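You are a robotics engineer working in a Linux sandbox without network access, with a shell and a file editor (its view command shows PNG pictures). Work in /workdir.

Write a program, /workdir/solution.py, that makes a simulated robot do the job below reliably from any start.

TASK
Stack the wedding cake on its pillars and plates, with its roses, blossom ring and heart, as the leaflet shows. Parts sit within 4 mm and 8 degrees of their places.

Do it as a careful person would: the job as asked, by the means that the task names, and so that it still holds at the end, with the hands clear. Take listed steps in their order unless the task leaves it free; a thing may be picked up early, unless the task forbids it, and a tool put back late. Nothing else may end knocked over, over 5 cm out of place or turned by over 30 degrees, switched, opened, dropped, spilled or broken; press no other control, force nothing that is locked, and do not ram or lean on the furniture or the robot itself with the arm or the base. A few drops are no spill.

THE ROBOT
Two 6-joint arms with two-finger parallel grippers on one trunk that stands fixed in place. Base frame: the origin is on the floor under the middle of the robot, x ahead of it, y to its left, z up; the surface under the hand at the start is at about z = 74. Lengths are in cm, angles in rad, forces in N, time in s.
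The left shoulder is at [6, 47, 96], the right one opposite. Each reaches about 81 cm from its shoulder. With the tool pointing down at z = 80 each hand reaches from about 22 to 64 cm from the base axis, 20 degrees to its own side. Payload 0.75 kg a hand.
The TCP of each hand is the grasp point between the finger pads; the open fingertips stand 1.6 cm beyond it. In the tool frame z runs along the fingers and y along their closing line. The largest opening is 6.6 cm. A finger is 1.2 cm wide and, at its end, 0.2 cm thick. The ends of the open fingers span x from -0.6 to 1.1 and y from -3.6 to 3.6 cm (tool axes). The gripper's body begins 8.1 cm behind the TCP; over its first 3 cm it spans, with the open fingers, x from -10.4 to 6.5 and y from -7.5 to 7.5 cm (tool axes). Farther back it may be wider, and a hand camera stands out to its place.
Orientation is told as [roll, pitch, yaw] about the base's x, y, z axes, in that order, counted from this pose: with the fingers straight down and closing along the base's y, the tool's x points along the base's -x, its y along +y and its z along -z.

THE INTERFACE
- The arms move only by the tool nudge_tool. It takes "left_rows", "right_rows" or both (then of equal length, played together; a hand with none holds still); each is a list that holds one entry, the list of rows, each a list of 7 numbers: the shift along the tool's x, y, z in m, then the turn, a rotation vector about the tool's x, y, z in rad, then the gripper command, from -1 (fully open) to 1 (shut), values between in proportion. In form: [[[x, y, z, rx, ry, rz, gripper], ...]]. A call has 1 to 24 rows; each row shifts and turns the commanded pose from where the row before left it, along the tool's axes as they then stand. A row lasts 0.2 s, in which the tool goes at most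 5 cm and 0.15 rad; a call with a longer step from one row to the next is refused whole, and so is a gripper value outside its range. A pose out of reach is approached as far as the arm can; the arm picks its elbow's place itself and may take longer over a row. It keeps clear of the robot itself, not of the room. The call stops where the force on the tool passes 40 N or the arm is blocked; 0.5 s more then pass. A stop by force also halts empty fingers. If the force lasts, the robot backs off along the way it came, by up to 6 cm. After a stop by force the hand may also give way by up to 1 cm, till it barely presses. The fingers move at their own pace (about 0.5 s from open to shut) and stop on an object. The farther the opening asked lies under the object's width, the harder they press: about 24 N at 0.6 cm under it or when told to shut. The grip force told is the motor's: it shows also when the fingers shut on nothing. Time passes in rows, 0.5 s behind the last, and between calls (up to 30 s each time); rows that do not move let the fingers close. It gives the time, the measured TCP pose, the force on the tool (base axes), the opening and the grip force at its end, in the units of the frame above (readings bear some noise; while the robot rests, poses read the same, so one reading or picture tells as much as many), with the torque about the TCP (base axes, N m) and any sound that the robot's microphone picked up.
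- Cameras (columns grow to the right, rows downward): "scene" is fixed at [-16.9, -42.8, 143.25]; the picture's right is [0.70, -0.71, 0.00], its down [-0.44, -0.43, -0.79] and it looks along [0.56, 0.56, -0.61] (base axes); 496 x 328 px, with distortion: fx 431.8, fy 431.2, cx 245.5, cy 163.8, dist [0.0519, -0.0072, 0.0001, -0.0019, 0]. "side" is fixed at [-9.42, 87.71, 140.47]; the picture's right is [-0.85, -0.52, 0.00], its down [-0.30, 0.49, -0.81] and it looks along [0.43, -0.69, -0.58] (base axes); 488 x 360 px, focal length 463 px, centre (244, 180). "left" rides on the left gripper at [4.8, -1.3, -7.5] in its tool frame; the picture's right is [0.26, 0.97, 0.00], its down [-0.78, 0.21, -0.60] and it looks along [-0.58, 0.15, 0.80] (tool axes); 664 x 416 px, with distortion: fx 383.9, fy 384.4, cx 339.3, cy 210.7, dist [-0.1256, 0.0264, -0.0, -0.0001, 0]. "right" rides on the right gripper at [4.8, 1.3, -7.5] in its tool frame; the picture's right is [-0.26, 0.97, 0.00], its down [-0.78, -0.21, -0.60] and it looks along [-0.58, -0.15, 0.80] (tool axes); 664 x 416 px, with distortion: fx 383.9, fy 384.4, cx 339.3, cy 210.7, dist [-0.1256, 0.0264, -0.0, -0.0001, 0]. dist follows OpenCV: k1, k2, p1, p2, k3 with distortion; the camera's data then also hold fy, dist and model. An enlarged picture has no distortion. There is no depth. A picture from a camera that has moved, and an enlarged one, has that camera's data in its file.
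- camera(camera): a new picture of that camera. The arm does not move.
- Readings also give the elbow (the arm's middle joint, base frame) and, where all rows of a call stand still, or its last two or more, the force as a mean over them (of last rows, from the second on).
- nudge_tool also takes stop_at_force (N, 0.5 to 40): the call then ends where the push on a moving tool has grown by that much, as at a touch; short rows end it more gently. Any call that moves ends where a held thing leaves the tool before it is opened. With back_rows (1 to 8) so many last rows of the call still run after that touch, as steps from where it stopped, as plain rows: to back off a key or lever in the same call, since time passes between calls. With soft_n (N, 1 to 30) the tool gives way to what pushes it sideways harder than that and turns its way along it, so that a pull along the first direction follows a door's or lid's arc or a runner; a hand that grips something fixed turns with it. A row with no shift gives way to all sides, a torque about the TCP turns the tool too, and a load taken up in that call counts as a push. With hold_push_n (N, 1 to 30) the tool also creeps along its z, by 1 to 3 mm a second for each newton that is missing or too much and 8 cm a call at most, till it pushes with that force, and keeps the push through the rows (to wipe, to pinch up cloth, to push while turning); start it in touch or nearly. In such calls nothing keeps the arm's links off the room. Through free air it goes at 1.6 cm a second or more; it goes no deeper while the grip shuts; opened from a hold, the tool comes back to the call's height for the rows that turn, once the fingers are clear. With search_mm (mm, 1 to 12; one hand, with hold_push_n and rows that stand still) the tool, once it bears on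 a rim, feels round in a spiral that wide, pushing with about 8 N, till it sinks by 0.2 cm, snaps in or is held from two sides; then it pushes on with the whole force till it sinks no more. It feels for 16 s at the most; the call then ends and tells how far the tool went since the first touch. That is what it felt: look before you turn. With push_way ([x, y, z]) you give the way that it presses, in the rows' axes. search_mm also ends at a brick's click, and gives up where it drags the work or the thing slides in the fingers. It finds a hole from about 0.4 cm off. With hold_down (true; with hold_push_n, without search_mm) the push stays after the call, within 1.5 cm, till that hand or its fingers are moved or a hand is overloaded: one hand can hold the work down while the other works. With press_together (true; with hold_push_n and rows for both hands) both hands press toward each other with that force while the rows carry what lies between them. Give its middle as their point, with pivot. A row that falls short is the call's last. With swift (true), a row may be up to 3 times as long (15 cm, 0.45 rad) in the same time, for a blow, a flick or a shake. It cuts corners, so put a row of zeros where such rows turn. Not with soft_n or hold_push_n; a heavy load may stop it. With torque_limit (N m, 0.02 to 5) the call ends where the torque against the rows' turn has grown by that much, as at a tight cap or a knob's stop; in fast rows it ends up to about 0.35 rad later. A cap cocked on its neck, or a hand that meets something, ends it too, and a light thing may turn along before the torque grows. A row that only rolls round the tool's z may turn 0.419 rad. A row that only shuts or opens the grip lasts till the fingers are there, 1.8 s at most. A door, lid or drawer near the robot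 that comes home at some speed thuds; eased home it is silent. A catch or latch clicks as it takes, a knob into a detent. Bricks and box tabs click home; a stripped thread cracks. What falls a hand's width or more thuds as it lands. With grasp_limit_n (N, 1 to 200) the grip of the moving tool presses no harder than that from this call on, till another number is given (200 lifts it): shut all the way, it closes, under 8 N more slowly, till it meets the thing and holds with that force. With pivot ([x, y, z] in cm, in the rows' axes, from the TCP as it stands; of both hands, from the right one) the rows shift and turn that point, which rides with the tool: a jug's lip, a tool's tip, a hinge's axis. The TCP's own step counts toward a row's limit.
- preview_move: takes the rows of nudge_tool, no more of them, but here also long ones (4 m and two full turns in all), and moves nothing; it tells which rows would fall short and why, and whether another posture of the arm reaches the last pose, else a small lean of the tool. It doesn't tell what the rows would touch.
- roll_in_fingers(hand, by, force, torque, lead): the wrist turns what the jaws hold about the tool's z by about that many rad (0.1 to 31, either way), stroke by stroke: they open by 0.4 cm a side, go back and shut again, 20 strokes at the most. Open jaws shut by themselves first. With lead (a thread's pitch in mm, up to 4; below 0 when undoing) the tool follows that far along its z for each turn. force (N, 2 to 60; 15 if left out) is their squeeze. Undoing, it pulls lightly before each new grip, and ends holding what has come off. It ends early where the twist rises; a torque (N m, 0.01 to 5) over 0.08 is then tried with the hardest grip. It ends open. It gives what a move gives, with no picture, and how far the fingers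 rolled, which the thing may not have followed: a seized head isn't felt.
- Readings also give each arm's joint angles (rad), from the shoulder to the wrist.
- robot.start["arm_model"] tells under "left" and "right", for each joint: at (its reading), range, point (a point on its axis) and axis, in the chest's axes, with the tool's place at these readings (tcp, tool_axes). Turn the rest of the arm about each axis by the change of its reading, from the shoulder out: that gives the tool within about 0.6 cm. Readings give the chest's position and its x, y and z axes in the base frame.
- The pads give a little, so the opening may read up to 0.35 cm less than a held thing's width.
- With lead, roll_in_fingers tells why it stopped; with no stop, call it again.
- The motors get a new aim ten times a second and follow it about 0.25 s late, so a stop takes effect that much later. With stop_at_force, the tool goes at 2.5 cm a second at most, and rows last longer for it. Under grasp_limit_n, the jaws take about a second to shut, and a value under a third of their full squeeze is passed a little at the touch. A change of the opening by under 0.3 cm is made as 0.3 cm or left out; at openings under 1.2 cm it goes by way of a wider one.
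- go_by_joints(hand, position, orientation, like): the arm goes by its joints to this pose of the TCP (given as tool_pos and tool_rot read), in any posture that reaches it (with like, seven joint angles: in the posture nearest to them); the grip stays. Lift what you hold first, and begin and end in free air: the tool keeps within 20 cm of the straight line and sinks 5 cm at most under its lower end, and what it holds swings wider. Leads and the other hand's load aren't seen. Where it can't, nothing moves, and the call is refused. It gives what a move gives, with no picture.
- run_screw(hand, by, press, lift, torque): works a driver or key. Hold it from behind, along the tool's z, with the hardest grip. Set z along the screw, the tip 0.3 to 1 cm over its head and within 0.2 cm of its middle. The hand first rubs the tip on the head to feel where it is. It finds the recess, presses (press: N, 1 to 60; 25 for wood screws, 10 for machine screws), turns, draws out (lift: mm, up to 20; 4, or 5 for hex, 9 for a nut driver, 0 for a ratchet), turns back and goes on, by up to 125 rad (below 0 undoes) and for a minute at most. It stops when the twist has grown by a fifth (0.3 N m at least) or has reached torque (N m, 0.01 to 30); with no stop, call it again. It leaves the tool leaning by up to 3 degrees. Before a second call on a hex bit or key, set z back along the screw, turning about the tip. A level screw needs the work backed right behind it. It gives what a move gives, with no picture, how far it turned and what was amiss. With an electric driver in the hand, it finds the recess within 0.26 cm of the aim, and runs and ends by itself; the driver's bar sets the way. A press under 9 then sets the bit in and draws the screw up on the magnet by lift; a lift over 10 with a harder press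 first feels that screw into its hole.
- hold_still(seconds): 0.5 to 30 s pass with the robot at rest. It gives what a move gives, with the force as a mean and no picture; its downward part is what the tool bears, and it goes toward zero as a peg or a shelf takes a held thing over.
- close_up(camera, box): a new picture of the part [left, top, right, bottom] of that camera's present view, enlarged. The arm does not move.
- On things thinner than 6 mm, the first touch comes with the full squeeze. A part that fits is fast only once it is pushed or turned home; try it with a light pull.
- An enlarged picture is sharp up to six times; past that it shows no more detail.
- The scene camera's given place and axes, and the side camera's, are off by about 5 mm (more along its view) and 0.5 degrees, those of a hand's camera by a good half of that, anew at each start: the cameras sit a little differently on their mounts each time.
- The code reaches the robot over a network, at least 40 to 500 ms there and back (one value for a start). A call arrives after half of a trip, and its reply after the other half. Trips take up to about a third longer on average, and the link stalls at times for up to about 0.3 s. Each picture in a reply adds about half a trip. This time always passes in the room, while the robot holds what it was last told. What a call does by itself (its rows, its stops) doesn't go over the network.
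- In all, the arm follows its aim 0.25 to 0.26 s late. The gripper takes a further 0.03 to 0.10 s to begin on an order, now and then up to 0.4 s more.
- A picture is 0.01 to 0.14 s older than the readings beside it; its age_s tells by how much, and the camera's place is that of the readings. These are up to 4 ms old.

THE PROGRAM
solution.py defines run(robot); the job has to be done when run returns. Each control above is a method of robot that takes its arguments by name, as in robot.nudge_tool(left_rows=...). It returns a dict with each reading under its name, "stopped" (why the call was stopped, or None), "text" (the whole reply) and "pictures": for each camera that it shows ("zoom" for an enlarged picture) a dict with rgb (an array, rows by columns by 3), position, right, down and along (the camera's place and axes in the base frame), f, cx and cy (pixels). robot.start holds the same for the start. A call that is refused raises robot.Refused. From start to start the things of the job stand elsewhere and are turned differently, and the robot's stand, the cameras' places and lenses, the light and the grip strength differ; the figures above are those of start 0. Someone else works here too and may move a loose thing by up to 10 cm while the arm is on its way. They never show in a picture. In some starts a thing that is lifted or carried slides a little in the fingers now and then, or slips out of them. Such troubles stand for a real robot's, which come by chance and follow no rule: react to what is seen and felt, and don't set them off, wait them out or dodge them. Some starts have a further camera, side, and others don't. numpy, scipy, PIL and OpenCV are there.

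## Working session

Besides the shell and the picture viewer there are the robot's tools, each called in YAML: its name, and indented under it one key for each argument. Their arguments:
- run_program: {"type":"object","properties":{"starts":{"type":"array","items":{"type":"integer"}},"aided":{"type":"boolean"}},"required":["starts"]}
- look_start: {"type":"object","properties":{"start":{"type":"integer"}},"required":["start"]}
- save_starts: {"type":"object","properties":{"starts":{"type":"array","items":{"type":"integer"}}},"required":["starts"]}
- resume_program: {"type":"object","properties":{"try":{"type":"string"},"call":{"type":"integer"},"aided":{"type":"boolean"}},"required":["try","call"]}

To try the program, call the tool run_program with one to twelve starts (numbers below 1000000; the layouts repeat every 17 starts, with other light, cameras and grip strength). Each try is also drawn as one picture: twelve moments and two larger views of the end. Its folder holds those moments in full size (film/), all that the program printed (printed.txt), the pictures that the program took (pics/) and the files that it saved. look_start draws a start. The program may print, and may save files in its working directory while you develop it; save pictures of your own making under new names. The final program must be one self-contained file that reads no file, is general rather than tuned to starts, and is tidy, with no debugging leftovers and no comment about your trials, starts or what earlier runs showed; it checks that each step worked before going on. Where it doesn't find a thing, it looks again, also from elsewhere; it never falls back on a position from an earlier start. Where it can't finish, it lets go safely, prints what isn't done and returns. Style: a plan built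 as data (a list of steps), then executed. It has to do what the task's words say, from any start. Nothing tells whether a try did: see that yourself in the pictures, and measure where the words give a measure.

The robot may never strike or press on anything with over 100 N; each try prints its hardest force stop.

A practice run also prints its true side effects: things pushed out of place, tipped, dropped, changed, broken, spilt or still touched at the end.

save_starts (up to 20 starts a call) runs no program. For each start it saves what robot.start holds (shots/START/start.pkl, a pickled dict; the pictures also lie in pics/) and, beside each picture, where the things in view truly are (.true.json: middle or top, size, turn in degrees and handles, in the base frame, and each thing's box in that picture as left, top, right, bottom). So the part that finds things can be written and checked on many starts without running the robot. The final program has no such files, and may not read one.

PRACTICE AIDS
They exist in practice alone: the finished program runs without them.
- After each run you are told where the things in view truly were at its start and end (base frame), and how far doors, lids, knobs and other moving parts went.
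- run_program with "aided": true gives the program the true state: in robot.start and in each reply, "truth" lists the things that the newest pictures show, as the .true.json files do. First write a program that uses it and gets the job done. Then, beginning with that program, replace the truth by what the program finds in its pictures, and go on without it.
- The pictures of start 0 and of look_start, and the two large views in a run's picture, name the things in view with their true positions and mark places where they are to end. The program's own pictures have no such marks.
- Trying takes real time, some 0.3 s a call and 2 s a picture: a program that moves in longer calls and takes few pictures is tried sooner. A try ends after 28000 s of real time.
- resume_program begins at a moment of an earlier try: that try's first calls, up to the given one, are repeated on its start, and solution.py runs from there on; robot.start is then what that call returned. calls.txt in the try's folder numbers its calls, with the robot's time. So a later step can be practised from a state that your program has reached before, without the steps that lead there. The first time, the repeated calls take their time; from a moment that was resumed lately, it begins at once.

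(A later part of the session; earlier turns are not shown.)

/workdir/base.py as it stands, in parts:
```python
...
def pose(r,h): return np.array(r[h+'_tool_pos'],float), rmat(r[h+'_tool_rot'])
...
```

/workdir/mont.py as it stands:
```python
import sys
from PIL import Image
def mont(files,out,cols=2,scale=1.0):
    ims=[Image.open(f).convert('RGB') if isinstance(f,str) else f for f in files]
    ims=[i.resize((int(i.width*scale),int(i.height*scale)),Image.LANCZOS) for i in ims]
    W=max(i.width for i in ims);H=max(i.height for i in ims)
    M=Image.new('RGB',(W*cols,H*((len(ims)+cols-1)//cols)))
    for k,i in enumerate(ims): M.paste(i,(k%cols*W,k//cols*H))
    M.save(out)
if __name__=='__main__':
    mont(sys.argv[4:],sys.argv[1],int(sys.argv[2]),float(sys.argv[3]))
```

View /workdir/view/a.png

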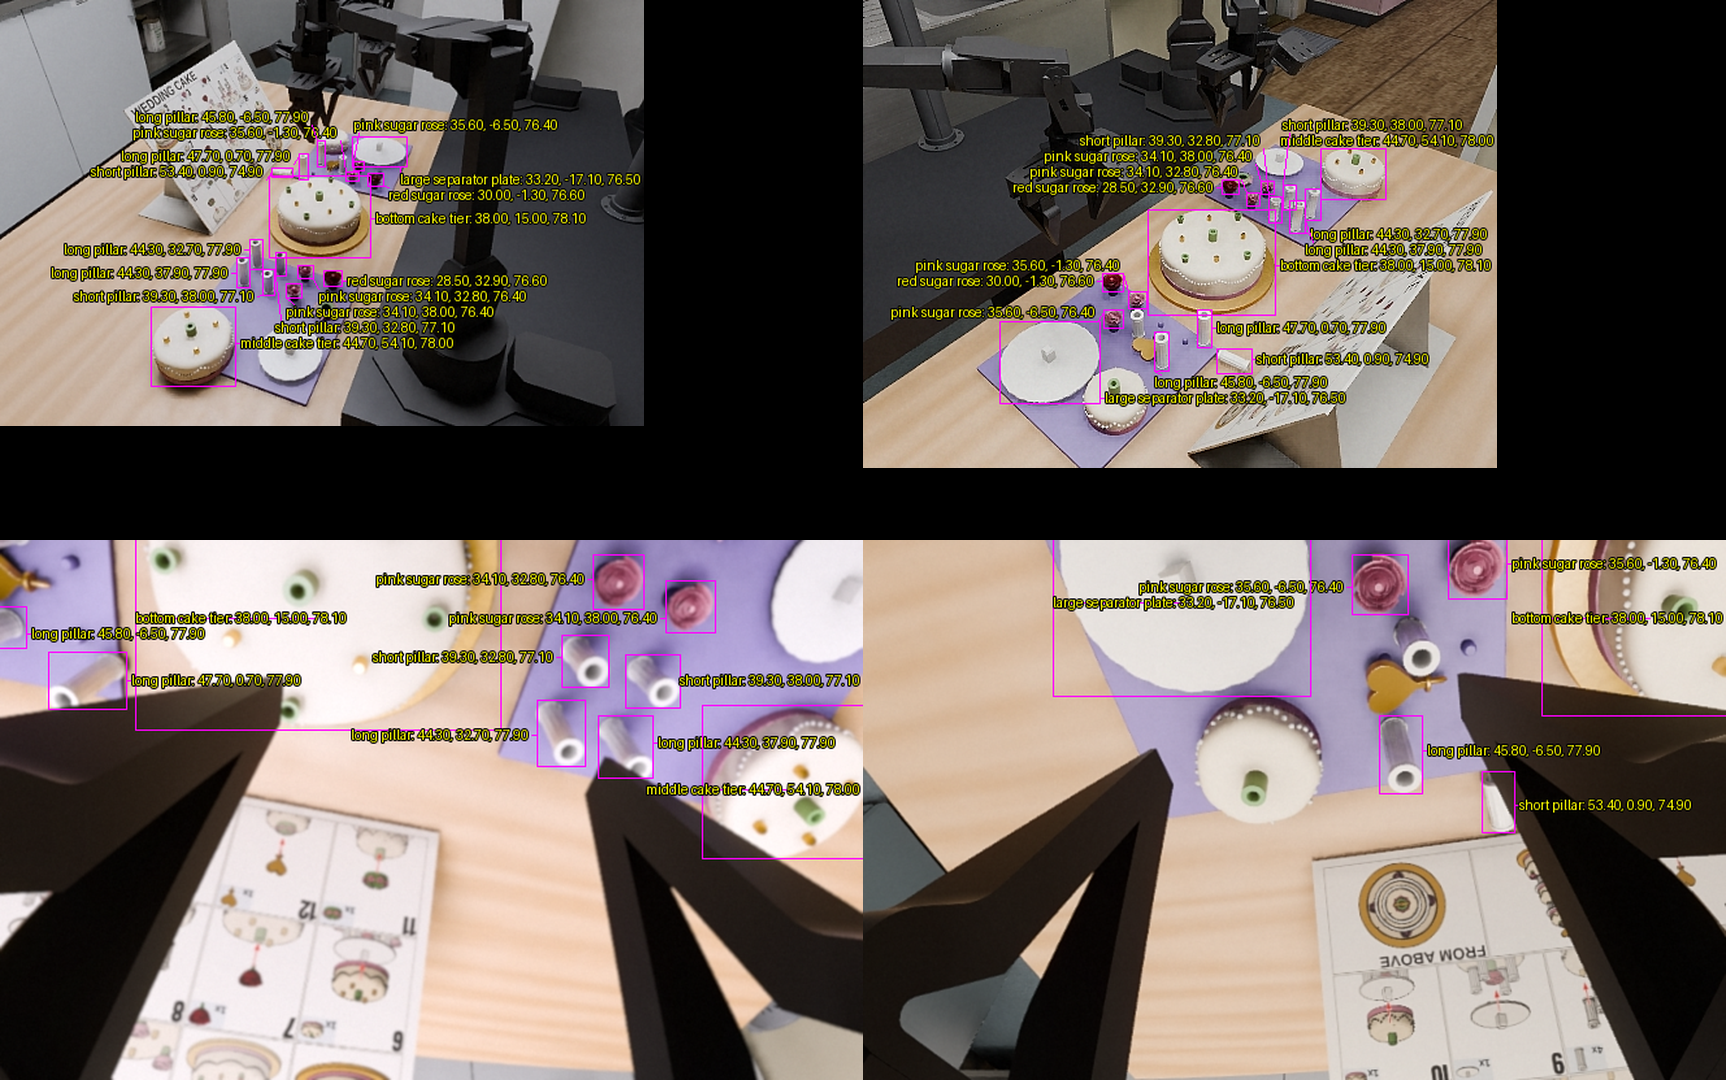

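```bash
cd /workdir; cat > kin.py <<'E'
import numpy as np
from scipy.spatial.transform import Rotation as Rot
R0=np.diag([-1.,1,-1])
def rx(a): c,s=np.cos(a),np.sin(a); return np.array([[1,0,0],[0,c,-s],[0,s,c]])
def ry(a): c,s=np.cos(a),np.sin(a); return np.array([[c,0,s],[0,1,0],[-s,0,c]])
def rz(a): c,s=np.cos(a),np.sin(a); return np.array([[c,-s,0],[s,c,0],[0,0,1]])
TOOL=np.array([[0,0,1.],[0,1,0],[-1,0,0]])
SH={'left':np.array([6,47,96.]),'right':np.array([6,-47,96.])}
SG={'left':-1,'right':1}
UP=np.array([5.955,0,30.0]);FORE=30.0;HAND=19.97
LO=np.array([-3.054,-1.815,0.035,-3.054,-1.833,-3.054]);HI=np.array([3.054,1.222,3.107,3.054,2.199,3.054])
def q6(r,h):
    q=r[h+'_joint angles'];return np.array(q[:2]+q[3:],float)
def chain(h,q):
    s=SG[h]
    A=rz(s*q[0]);B=A@ry(q[1]);e=SH[h]+B@UP
    C=B@ry(q[2]-np.pi/2);w=e+C[:,0]*FORE
    D=C@rx(s*q[3]);E=D@ry(q[4]);F=E@rx(s*q[5])
    p=w+F[:,0]*HAND
    axes=np.array([[0,0,s],A[:,1],A[:,1],s*C[:,0],D[:,1],s*E[:,0]])
    pts=np.array([SH[h],SH[h],e,w,w,w])
    return p,F@TOOL,axes,pts
def fk(h,q): return chain(h,q)[:2]
def jac(h,q):
    p,R,ax,pts=chain(h,q)
    return np.vstack([np.cross(ax,p-pts).T,ax.T])
def ik(h,p,R):
    s=SG[h];w=p-R[:,2]*HAND-SH[h]
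    a=np.arctan2(w[1],w[0]);r=np.hypot(w[0],w[1]);d=np.hypot(r,w[2]);U=np.linalg.norm(UP);off=np.arctan2(UP[0],UP[2])
    c=(d*d-U*U-FORE**2)/(2*U*FORE)
    if abs(c)>1: return None
    b=np.arccos(c)
    q2=np.arctan2(r,w[2])-np.arctan2(FORE*np.sin(b),U+FORE*np.cos(b))-off
    q3=b+off
    M=(rz(a)@ry(q2+q3-np.pi/2)).T@R@TOOL.T
    q5=np.arccos(np.clip(M[0,0],-1,1))
    q4=np.arctan2(M[1,0],-M[2,0]);qq=np.arctan2(M[0,1],M[0,2])
    return np.array([s*a,q2,q3,s*q4,q5,s*qq])
def toolR(az,tilt,roll=0.):
    return rz(az)@ry(-tilt)@R0@rz(roll)
E
cat > t1.py <<'E'
from base import *
from kin import *
np.set_printoptions(precision=3,suppress=True,linewidth=200)
for s in range(5):
    d=pickle.load(open(f'shots/{s}/start.pkl','rb'))
    for h in ('left','right'):
        p,R=pose(d,h);q=q6(d,h);p2,R2=fk(h,q)
        print(p2-p,np.degrees(Rot.from_matrix(R2@R.T).as_rotvec()),ik(h,p,R)-q)
for i in range(5):
    q=np.random.uniform(-1,1,6)+[0,0,1.5,0,1.2,0]
    print(ik('left',*fk('left',q))-q)
print(toolR(0,0.3))
E
python3 t1.py
```

```text
[ 0.015 -0.026 -0.015] [-0.075  0.098  0.002] [ 0.001 -0.001  0.001 -0.002 -0.     0.001]
[ 0.024  0.004 -0.02 ] [-0.001  0.019  0.055] [ 0.    -0.001  0.001 -0.    -0.     0.001]
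[0.003 0.001 0.027] [ 0.022 -0.018 -0.113] [-0.     0.     0.001  0.001 -0.001  0.002]
[-0.035  0.03  -0.038] [0.062 0.026 0.112] [-0.001  0.    -0.002 -0.001  0.002  0.002]
[-0.048 -0.003  0.046] [-0.072  0.04   0.003] [-0.     0.001 -0.    -0.001 -0.    -0.   ]
[-0.064  0.044 -0.028] [-0.029  0.104  0.112] [-0.001 -0.001 -0.    -0.001 -0.001  0.001]
[0.041 0.031 0.01 ] [ 0.021 -0.003 -0.004] [ 0.001 -0.     0.001  0.    -0.001  0.001]
[ 0.033 -0.028 -0.055] [-0.081  0.133 -0.002] [ 0.002 -0.001 -0.    -0.001 -0.001  0.001]
[0.021 0.004 0.035] [-0.103 -0.054  0.002] [ 0.001  0.001  0.    -0.     0.001  0.001]
[ 0.028 -0.037 -0.024] [-0.091  0.032 -0.002] [ 0.001 -0.001  0.     0.001 -0.001  0.001]
[-0. -0.  0.  0. -0. -0.]
[-0.  0.  0. -0. -0. -0.]
[ 0. -0.  0.  0. -0.  0.]
[ 0. -0.  0.  0.  0. -0.]
[ 0.  0. -0. -0.  0.  0.]
[[-0.955  0.     0.296]
 [ 0.     1.     0.   ]
 [-0.296  0.    -0.955]]
```

```bash
cd /workdir; cat > base.py <<'E'
import numpy as np, time, pickle
from PIL import Image
from scipy.spatial.transform import Rotation as Rot
def rmat(rpy): return Rot.from_euler('xyz',rpy).as_matrix()@np.diag([-1.,1,-1])
def pose(r,h): return np.array(r[h+'_tool_pos'],float), rmat(r[h+'_tool_rot'])
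def rows_to(p0,Ra,p1,Rb,g,step=3.0,rstep=0.12):
    rv=Rot.from_matrix(Ra.T@Rb).as_rotvec()
    n=int(max(1,np.ceil(np.linalg.norm(p1-p0)/step),np.ceil(np.linalg.norm(rv)/rstep)))
    rows=[];R=Ra
    for i in range(n):
        d=R.T@(p1-p0)/n/100
        rows.append([*map(float,d),*map(float,rv/n),float(g)])
        R=R@Rot.from_rotvec(rv/n).as_matrix()
    return rows
class Arms:
    def __init__(s,robot):
        s.robot=robot; s.r=robot.start
        s.cmd={h:pose(s.r,h) for h in ('left','right')}
        s.g={'left':-1,'right':-1}
        s.log=[dict(kind='start',r={k:v for k,v in s.r.items() if k!='pictures'})]
    def go(s,h,p,R=None,g=None,step=3.0,rstep=0.12,**kw):
        p=np.array(p,float)
        if R is None: R=s.cmd[h][1]
        if g is not None: s.g[h]=g
        rows=rows_to(*s.cmd[h],p,R,s.g[h],step,rstep)
        while rows:
            s.r=s.robot.nudge_tool(**{h+'_rows':[rows[:24]]},**kw); rows=rows[24:]
        s.cmd[h]=(p,R)
        m,Rm=pose(s.r,h)
        s.log.append(dict(kind='go',h=h,cmd=(p,R),r=s.r))
        s.say(h)
        return s.r
    def say(s,h):
        p,R=s.cmd[h];m,Rm=pose(s.r,h)
        print(h,'cmd',p.round(2),'err',(m-p).round(2),'rot err',np.degrees(Rot.from_matrix(Rm@R.T).as_rotvec()).round(2),'F',s.r[h+'_force'],'w',s.r[h+'_gripper_width'],s.r['stopped'],'t',s.r['t'])
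    def pic(s,cam,box=None,name=None):
        r=s.robot.close_up(camera=cam,box=[int(b) for b in box]) if box is not None else s.robot.camera(camera=cam)
        p=r['pictures']['zoom' if box is not None else cam]
        s.log.append(dict(kind='pic',h=cam,pic=p,r=s.r,name=name,box=box,truth=r.get('truth')))
        if name: Image.fromarray(p['rgb']).save(name+'.png')
        return p
    def save(s): pickle.dump(s.log,open('log.pkl','wb'))
E
cat kin.py base.py > solution.py; cat >> solution.py <<'E'
CAMP={'left':np.array([4.8,-1.3,-7.4]),'right':np.array([4.8,1.3,-7.3])}
def okpath(h,a,b):
    rv=Rot.from_matrix(a[1].T@b[1]).as_rotvec();last=None
    for t in np.linspace(0,1,20):
        q=ik(h,a[0]+t*(b[0]-a[0]),a[1]@Rot.from_rotvec(rv*t).as_matrix())
        if q is None or (q<LO+0.08).any() or (q>HI-0.08).any() or q[2]<0.5 or q[4]<0.25: return False
        if last is not None and abs(q-last).max()>0.4: return False
        last=q
    return True
def run(robot):
    A=Arms(robot);rng=np.random.default_rng(1)
    cake=[np.array(t['centre']) for t in robot.start['truth'] if t['name'].startswith('bottom')][0]+[0,0,2.5]
    A.go('right',[33,-35,100],R0)
    for k,y in enumerate((cake[1]+12,cake[1]+2)):
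        A.go('left',[cake[0]+1,y,100],toolR(0,0.5))
        A.pic('left')
        A.pic('left',[190,0,490,188],f'l{k}a')
        A.pic('left',[190,130,490,318],f'l{k}b')
    for h in ('left','right'):
        if h=='right':
            A.go('left',[33,40,100],R0)
        n=0
        for tries in range(5000):
            rad=np.arctan2(*(cake-SH[h])[1::-1])
            R=toolR(rad+rng.uniform(-1,1),rng.uniform(-0.2,0.9),rng.uniform(-0.5,0.5))
            ray=np.array([-0.33,0.09*-SG[h],0.94])
            p=cake-R@(CAMP[h]+ray*rng.uniform(20,32))
            if p[2]<90 or p[0]<22 or p[0]>cake[0]+6 or (p-R[:,2]*20)[2]<99 or not okpath(h,A.cmd[h],(p,R)): continue
            A.go(h,p,R)
            A.pic(h,[0,0,664,416])
            n+=1
            if n==16: break
    A.save()
E
```

```text
(no output)
```

run_program:
  starts: [7]
  aided: true

```text
start 7: the program ran to its end; ended at 91 s after 74 calls; force stops 0; side effects: none; picture: runs/005_start7/film.png
truly, at the start (base frame, cm): bottom cake tier middle [34.3, 5.0, 78.1], turned -90.0 degrees; pink sugar rose middle [36.1, 31.0, 76.4], turned 172.0 degrees; pink sugar rose middle [40.7, -9.2, 76.4], turned 6.0 degrees; pink sugar rose middle [30.6, 26.5, 76.4], turned -90.0 degrees; pink sugar rose middle [30.6, -16.5, 76.4], turned -90.0 degrees; red sugar rose middle [26.2, 20.0, 76.6], turned -106.0 degrees; long pillar middle [43.4, 21.4, 77.9], turned 127.0 degrees; long pillar middle [45.2, -9.5, 77.9], turned 163.0 degrees; long pillar middle [40.7, 29.5, 77.9], turned 179.0 degrees; long pillar middle [40.8, -16.5, 77.9], turned -90.0 degrees; large separator plate middle [28.2, -27.1, 76.5], turned -90.0 degrees; middle cake tier middle [41.6, 45.3, 78.0], turned -62.0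 degrees; red sugar rose middle [25.0, -11.3, 76.6], turned -90.0 degrees; short pillar middle [35.8, 21.3, 77.1], turned -90.0 degrees; short pillar middle [35.8, -11.3, 77.1], turned -90.0 degrees; short pillar middle [34.4, 25.2, 77.1], turned -106.0 degrees
truly, at the end (base frame, cm): bottom cake tier middle [34.3, 5.0, 78.1], turned -90.0 degrees; pink sugar rose middle [36.1, 31.0, 76.4], turned 172.0 degrees; pink sugar rose middle [40.7, -9.2, 76.4], turned 6.0 degrees; pink sugar rose middle [30.6, 26.5, 76.4], turned -90.0 degrees; pink sugar rose middle [30.6, -16.5, 76.4], turned -90.0 degrees; red sugar rose middle [26.2, 20.0, 76.6], turned -106.0 degrees; long pillar middle [43.4, 21.4, 77.9], turned 127.0 degrees; long pillar middle [45.2, -9.5, 77.9], turned 163.0 degrees; long pillar middle [40.7, 29.5, 77.9], turned 179.0 degrees; long pillar middle [40.8, -16.5, 77.9], turned -90.0 degrees; large separator plate middle [28.2, -27.1, 76.5], turned -90.0 degrees; middle cake tier middle [41.6, 45.3, 78.0], turned -62.0 degrees; red sugar rose middle [25.0, -11.3, 76.6], turned -90.0 degrees; short pillar middle [35.8, 21.3, 77.1], turned -90.0 degrees; short pillar middle [35.8, -11.3, 77.1], turned -90.0 degrees; short pillar middle [34.4, 25.2, 77.1], turned -106.0 degrees
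 -0.53] rot err [0.29 0.05 0.26] F [-5.1, 6.0, -6.2] w 6.6 None t 41.4
left cmd [33.6   5.38 94.07] err [-0.04  0.09  0.43] rot err [-0.48 -0.65 -0.55] F [-11.9, 16.4, -2.6] w 6.6 None t 42.9
left cmd [32.58  9.21 93.48] err [ 0.07  0.01 -0.74] rot err [1.04 0.65 0.45] F [9.0, -14.9, 0.4] w 6.6 None t 45.1
left cmd [32.69  4.33 97.05] err [0.11 0.04 0.44] rot err [-0.32 -0.16  0.15] F [-14.0, 21.5, -6.6] w 6.6 None t 47.2
left cmd [ 33.  40. 100.] err [-0.03 -0.18 -0.26] rot err [-0.8   0.74  0.01] F [11.9, -2.9, 3.7] w 6.6 None t 50.4
right cmd [30.09 -2.85 97.56] err [ 0.11 -0.33  0.02] rot err [-0.41 -0.77 -0.62] F [-8.3, -13.6, -4.8] w 6.6 None t 53.3
right cmd [3.408e+01 3.000e-02 9.366e+01] err [-0.19 -0.15  0.21] rot err [-0.23 -0.63 -0.25] F [-12.1, -16.9, -3.7] w 6.6 None t 55.4
right cmd [35.67  2.34 92.75] err [ 0.19 -0.23  0.12] rot err [-0.39 -0.56 -0.54] F [-14.9, -24.4, -5.0] w 6.6 None t 57.4
right cmd [27.99  0.48 95.79] err [ 0.21  0.05 -1.6 ] rot err [-1.98  0.09  0.13] F [8.5, 18.2, -0.7] w 6.6 None t 61.0
right cmd [31.5   0.34 93.56] err [-0.16 -0.21  0.15] rot err [-0.28 -0.82 -0.16] F [-9.8, -16.9, -3.0] w 6.6 None t 63.1
right cmd [28.65  1.22 97.8 ] err [ 0.15 -0.18 -0.01] rot err [-0.36 -0.65  0.19] F [-1.8, -4.8, 0.8] w 6.6 None t 65.2
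right cmd [ 38.6  -10.16  93.98] err [-0.07 -0.26  0.18] rot err [-0.43 -0.64 -0.04] F [-12.9, -8.1, -1.1] w 6.6 None t 67.9
right cmd [27.9   3.48 92.07] err [ 0.19 -0.52 -0.06] rot err [-0.16 -0.69  0.36] F [-5.5, -19.2, -2.5] w 6.6 None t 71.1
right cmd [26.37 -9.33 93.4 ] err [ 0.14  0.08 -0.85] rot err [-1.36 -0.22 -0.07] F [5.5, 12.6, -2.3] w 6.6 None t 73.5
right cmd [25.29  0.67 99.81] err [ 0.2  -0.45  0.01] rot err [-0.17 -1.28  0.22] F [-4.9, -16.6, -5.1] w 6.6 None t 75.6
right cmd [ 29.65  -2.39 101.71] err [-0.07 -0.05 -0.67] rot err [-1.11 -0.52 -0.17] F [-5.6, -9.6, -6.7] w 6.6 None t 77.5
right cmd [32.12 -2.23 96.53] err [ 0.19 -0.01  0.65] rot err [ 0.17 -0.9  -0.18] F [-0.5, 1.7, 7.3] w 6.6 None t 79.0
right cmd [27.06  6.29 93.71] err [ 0.15 -0.21 -0.1 ] rot err [-0.45 -0.55  0.19] F [-5.1, -23.5, -3.3] w 6.6 None t 83.0
right cmd [34.41 -6.5  99.84] err [-0.03  0.04 -1.4 ] rot err [-1.48  0.2  -0.01] F [-2.5, -2.0, -7.1] w 6.6 None t 87.7
right cmd [34.25 -6.95 95.54] err [ 0.14  0.03 -1.26] rot err [-1.61  0.09  0.6 ] F [13.4, 13.6, -0.5] w 6.6 None t 89.3
right cmd [25.94 -4.65 91.74] err [ 0.49 -0.16 -1.1 ] rot err [-1.13  0.11 -0.49] F [3.8, 12.0, -2.4] w 6.6 None t 91.2
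```

```bash
cd /workdir; R=runs/005_start7; python3 -c "
from mont import *
R='$R'
mont([Image.open(f'{R}/{n}.png').rotate(180) for n in ['l0b','l1b','l0a','l1a']],'view/a.png',2,1.2)"
```

```text
(no output)
```

View /workdir/view/a.png

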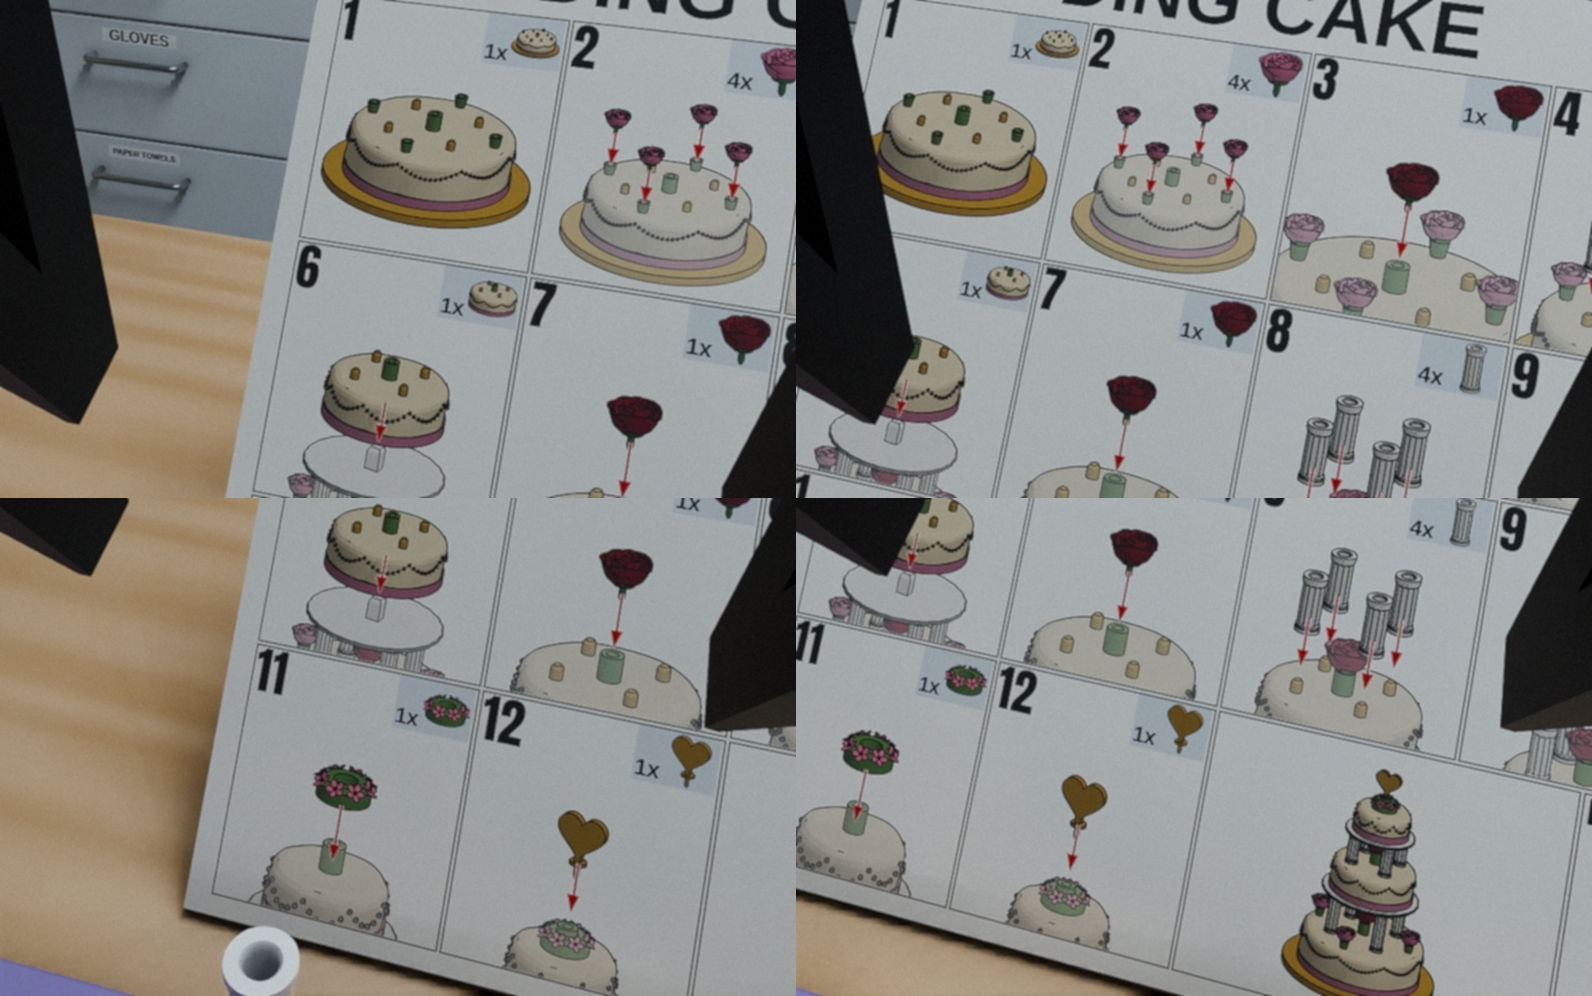

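```bash
cd /workdir; python3 -c "
from mont import *
import pickle
L=pickle.load(open('runs/005_start7/log.pkl','rb'))
P=[l for l in L if l['kind']=='pic' and l['box']==[0,0,664,416]]
print({k:v for k,v in P[0]['pic'].items() if k!='rgb'})
mont([Image.fromarray(l['pic']['rgb']) for l in P[::3][:9]],'view/a.png',3,0.8)"
```

```text
{'position': array([ 31.73,  19.14, 101.12]), 'right': array([0.9886, 0.1491, 0.0212]), 'down': array([ 0.0747, -0.6075,  0.7908]), 'along': array([ 0.1308, -0.7802, -0.6118]), 'f': 336.1, 'cx': 340.0, 'cy': 210.2, 'age_s': 0.036}
```

View /workdir/view/a.png

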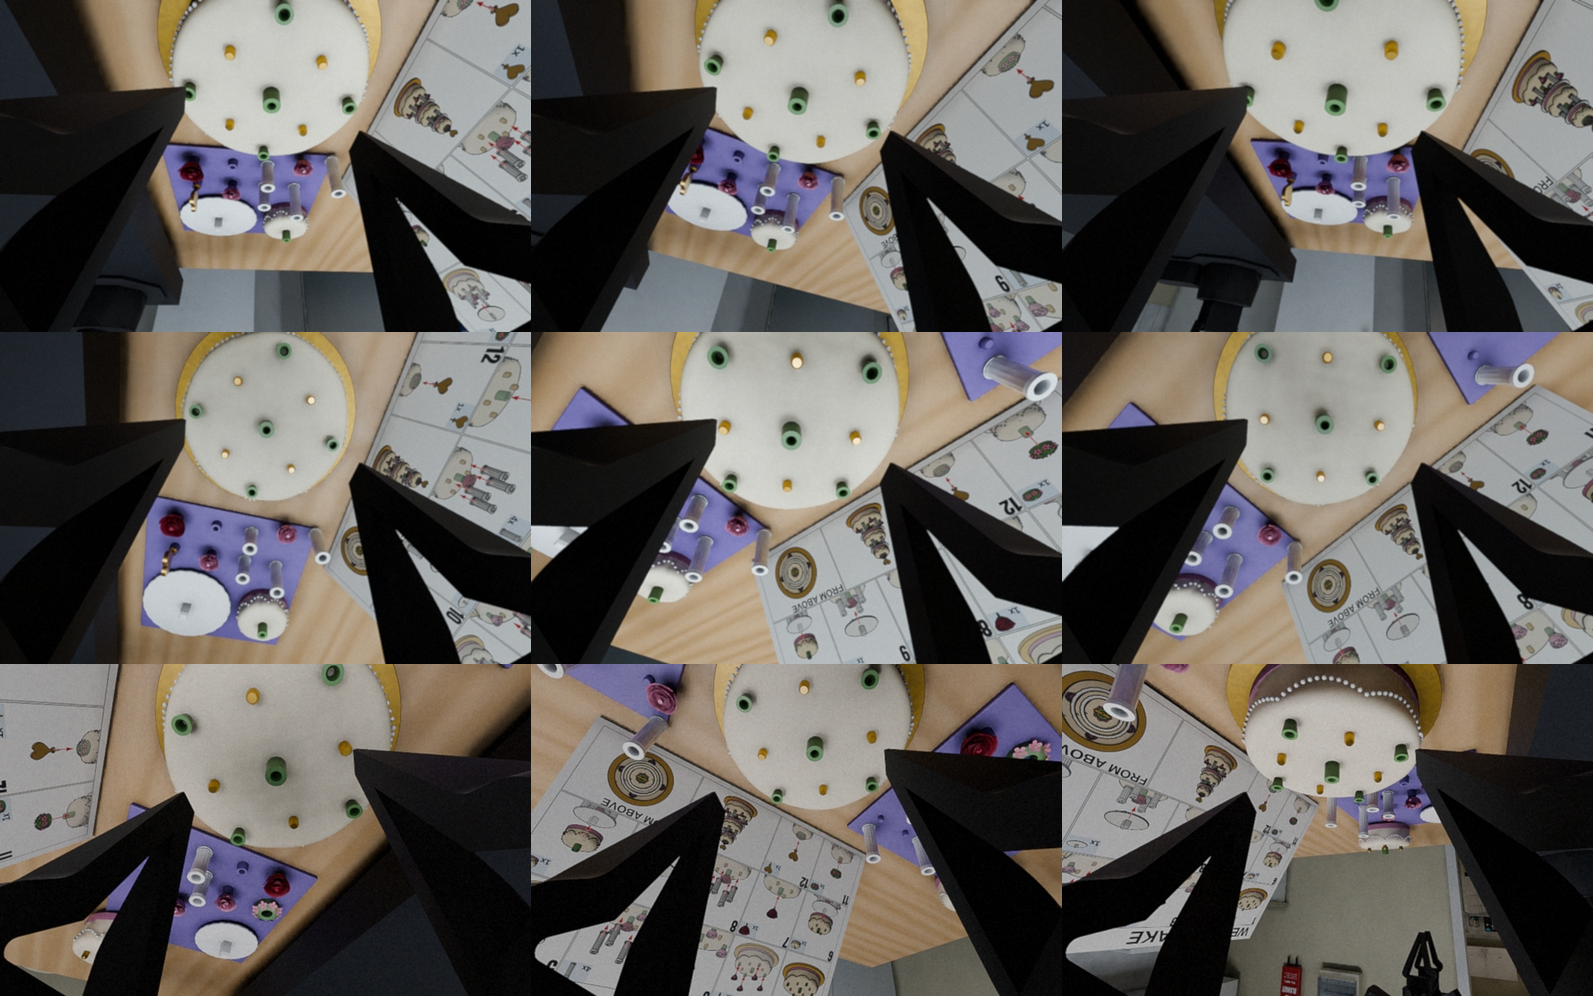

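```bash
cd /workdir; cat > t2.py <<'E'
import pickle,cv2,sys
from kin import *
from base import *
from scipy.optimize import least_squares
np.set_printoptions(precision=2,suppress=True,linewidth=200)
L=pickle.load(open('runs/005_start7/log.pkl','rb'))
cake=[t for t in L[0]['r']['truth'] if t['name'].startswith('bottom')][0]
C=np.array(cake['centre']);yaw=np.radians(cake['yaw']+90)
def feats(g):
    rp,rc,zp,zc,zs=g
    P=[[0,0,zs]]+[[rc*np.cos(a),rc*np.sin(a),zc] for a in yaw+np.arange(4)*np.pi/2]+[[rp*np.cos(a),rp*np.sin(a),zp] for a in yaw+np.pi/4+np.arange(4)*np.pi/2]
    return np.array(P)+[C[0],C[1],0]
def blobs(rgb):
    f=cv2.GaussianBlur(rgb.astype(np.float32),(0,0),0.7)+4
    r,g,b=f.transpose(2,0,1);s=r+g+b
    out=[]
    for k,m in enumerate([((g-np.maximum(r,b))/s>0.03),((r-b)/s>0.14)&((g-b)/s>0.08)]):
        m=m.astype(np.uint8)
        cs,_=cv2.findContours(m,cv2.RETR_EXTERNAL,cv2.CHAIN_APPROX_NONE) if k==0 else cv2.findContours(m,cv2.RETR_LIST,cv2.CHAIN_APPROX_NONE)
        for c in cs:
            c=cv2.convexHull(c);M=cv2.moments(c)
            if 40<M['m00']<1500 and c[:,0,1].min()>1:
                x,y,w,h=cv2.boundingRect(c)
                if s[max(0,y-3):y+h+3,max(0,x-3):x+w+3].min()<40 and k==1: continue
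                out.append((k,M['m10']/M['m00'],M['m01']/M['m00'],M['m00']))
    return np.array(out)
def proj(pic,Rc,pc,X):
    Y=(X-pc)@Rc
    return Y[:,:2]/Y[:,2:]*pic['f']+[pic['cx'],pic['cy']]
g0=[4.6,7.3,81.1,81.1,81.4]
V=[]
for l in L:
    if l['kind']!='pic' or l['box']!=[0,0,664,416]: continue
    pic=l['pic'];Rc=np.array([pic['right'],pic['down'],pic['along']]).T;pc=pic['position']
    B=blobs(pic['rgb']);U=proj(pic,Rc,pc,feats(g0));kind=np.array([0]*5+[1]*4)
    best=None
    for b in B[B[:,0]==0]:
        d=b[1:3]-U[0]
        if np.linalg.norm(d)>70: continue
        D=np.linalg.norm(U[:,None]+d-B[None,:,1:3],axis=2)+1e3*(kind[:,None]!=B[None,:,0])
        sc=np.minimum(D.min(1),20).sum()
        if best is None or sc<best[0]: best=(sc,D)
    D=best[1];ok=D.min(1)<20
    V.append(dict(l=l,pic=pic,Rc=Rc,pc=pc,idx=np.where(ok)[0],uv=B[D.argmin(1)[ok],1:3]))
def res(x):
    g=[x[0],x[1],x[2],x[3],81.4];X=feats(g);out=[]
    for i,v in enumerate(V):
        d=x[4+6*i:10+6*i]
        out.append((proj(v['pic'],Rot.from_rotvec(d[3:]).as_matrix()@v['Rc'],v['pc']+d[:3],X[v['idx']])-v['uv']).ravel())
        out.append(d[:3]*0.05)
    return np.concatenate(out)
s=least_squares(res,np.r_[g0[:4],np.zeros(6*len(V))],loss='soft_l1',f_scale=0.5)
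print(s.x[:4],np.median(abs(s.fun)))
for i,v in enumerate(V):
    d=s.x[4+6*i:10+6*i];h=v['l']['h'];p,R=pose(v['l']['r'],h)
    dR=Rot.from_rotvec(d[3:]).as_matrix();tp=v['pc']+d[:3]+dR@(p-v['pc'])
    print(h[0],len(v['idx']),'tcp',tp-p,'rot',np.degrees(d[3:]),'tool',np.degrees(R.T@d[3:]),'q',q6(v['l']['r'],h))
E
python3 t2.py
```

```text
[ 5.21  7.18 80.75 81.24] 0.1378794815541795
l 8 tcp [0.31 0.26 0.05] rot [ 2.58  0.46 -1.61] tool [1.16 2.36 1.59] q [ 0.85  0.16  1.75  0.15  0.99 -0.9 ]
l 6 tcp [ 0.43  0.65 -0.04] rot [ 1.15  0.42 -1.03] tool [-0.25  1.26  0.95] q [ 0.97  0.64  0.85  0.01  1.8  -0.17]
l 9 tcp [-0.05 -0.03 -0.1 ] rot [ 1.    0.52 -2.43] tool [1.45 1.41 1.76] q [ 0.73 -0.04  2.31  0.87  0.47 -1.12]
l 9 tcp [ 0.14  0.4  -0.11] rot [ 1.72  0.01 -1.56] tool [0.1  1.8  1.47] q [ 0.83  0.25  1.66  0.22  1.07 -0.67]
l 8 tcp [ 0.15  0.6  -0.14] rot [ 1.74 -0.85 -0.81] tool [-1.83  0.02  1.02] q [ 1.12  0.23  1.4  -0.07  1.42  0.66]
l 8 tcp [0.61 0.35 0.26] rot [ 1.96 -0.86 -0.24] tool [-1.53 -0.7   1.34] q [ 1.41  0.33  1.73 -0.69  1.04  1.68]
l 8 tcp [ 0.12  0.34 -0.09] rot [ 1.45  0.45 -2.04] tool [1.54 1.28 1.57] q [ 0.73  0.33  1.66  0.41  1.02 -1.32]
l 8 tcp [0.91 0.48 0.2 ] rot [ 2.13  0.47 -0.73] tool [-1.49  1.1   1.35] q [ 1.31  0.13  1.73 -0.35  1.1   1.12]
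l 9 tcp [-0.09 -0.08 -0.08] rot [ 0.43  0.51 -2.28] tool [1.94 0.01 1.37] q [ 0.37  0.09  2.09  0.87  0.96 -2.02]
l 6 tcp [ 0.26  0.52 -0.03] rot [ 1.57 -0.05 -0.73] tool [-0.17  1.59  0.67] q [ 1.    0.65  0.77 -0.08  1.88 -0.59]
l 8 tcp [ 0.51  0.66 -0.03] rot [ 1.57  0.12 -0.88] tool [-1.49  0.16  1.01] q [ 1.12  0.4   1.29 -0.08  1.4   1.11]
l 5 tcp [0.48 0.48 0.04] rot [ 2.   -0.06 -0.98] tool [-1.64  0.43  1.45] q [ 1.14  0.39  1.58 -0.25  1.05  0.98]
l 9 tcp [ 0.27  0.5  -0.07] rot [ 1.84 -0.42 -1.17] tool [-1.37  1.19  1.28] q [ 1.01  0.38  1.46 -0.03  1.24  0.1 ]
l 8 tcp [0.33 0.65 0.12] rot [ 1.12  0.21 -1.23] tool [-0.89  0.89  1.1 ] q [0.96 0.6  1.07 0.07 1.56 0.3 ]
l 8 tcp [ 0.37  0.31 -0.05] rot [ 2.21  0.32 -1.46] tool [0.15 2.21 1.5 ] q [ 0.94  0.34  1.57  0.04  1.12 -0.49]
l 9 tcp [0.14 0.56 0.08] rot [ 1.56 -0.62 -0.88] tool [-1.55  0.87  0.65] q [ 1.02  0.71  0.78 -0.03  1.83  0.07]
r 9 tcp [-0.18 -0.12 -0.17] rot [-1.66 -2.95  1.38] tool [ 2.91 -0.03 -2.2 ] q [1.04 0.34 1.42 0.08 1.13 0.01]
r 8 tcp [ 0.01 -0.09 -0.1 ] rot [-1.87 -2.07  1.14] tool [ 1.7   2.02 -1.46] q [ 1.    0.61  1.09  0.1   1.31 -0.67]
r 8 tcp [ 0.04 -0.11 -0.12] rot [-1.92 -1.73  0.65] tool [-0.02  2.57 -0.7 ] q [ 1.01  0.88  0.62  0.04  1.61 -1.29]
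r 9 tcp [-0.05  0.08 -0.04] rot [-1.64 -3.06  1.48] tool [ 2.74 -1.37 -2.21] q [ 1.17  0.47  1.32 -0.11  1.14  0.54]
r 8 tcp [-0.15 -0.01 -0.03] rot [-1.68 -2.91  1.4 ] tool [ 2.87  0.86 -2.06] q [ 1.09  0.52  1.25 -0.04  1.17 -0.25]
r 9 tcp [-0.09  0.06 -0.06] rot [-1.58 -3.24  1.02] tool [ 3.27 -1.06 -1.47] q [ 1.16  0.55  1.06 -0.09  1.41  0.34]
r 9 tcp [-0.31 -0.22 -0.35] rot [-2.44 -1.08  2.1 ] tool [-0.51  2.92 -1.66] q [ 0.6   0.41  1.52  0.69  1.18 -1.39]
r 7 tcp [0.01 0.23 0.24] rot [-1.73 -2.78  1.55] tool [ 2.25 -1.75 -2.24] q [ 1.26  0.59  1.21 -0.33  1.18  0.84]
r 9 tcp [-0.39  0.13  0.04] rot [-1.76 -1.95  2.54] tool [ 0.38  0.7  -3.57] q [ 1.08  0.02  2.17 -0.03  0.31 -0.2 ]
r 9 tcp [0.02 0.04 0.07] rot [-1.33 -3.06  1.13] tool [ 2.68 -1.53 -1.7 ] q [ 1.25  0.42  1.21 -0.19  1.35  0.56]
r 9 tcp [-0.18  0.03 -0.11] rot [-1.72 -3.19  0.81] tool [ 3.46  0.48 -1.27] q [ 1.09  0.43  1.14 -0.01  1.45 -0.13]
r 8 tcp [-0.06 -0.   -0.07] rot [-1.93 -2.46  1.36] tool [ 2.27  1.61 -1.98] q [ 1.02  0.43  1.28  0.06  1.22 -0.47]
r 7 tcp [0.01 0.21 0.22] rot [-1.82 -3.    0.91] tool [ 0.25 -3.26 -1.57] q [ 1.3   0.73  0.9  -0.33  1.39  1.7 ]
r 9 tcp [-0.07 -0.22 -0.16] rot [-1.89 -1.95  1.39] tool [ 0.92  2.25 -1.84] q [ 0.89  0.34  1.38  0.17  1.22 -1.01]
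r 9 tcp [-0.16 -0.24 -0.11] rot [-2.37 -1.46  2.  ] tool [ 0.79  2.51 -2.19] q [ 0.81  0.34  1.57  0.43  1.02 -0.85]
r 9 tcp [-0.4   0.25  0.31] rot [-1.63 -2.07  2.17] tool [ 0.93  0.1  -3.28] q [ 1.23  0.2   1.99 -0.62  0.46  0.45]
```

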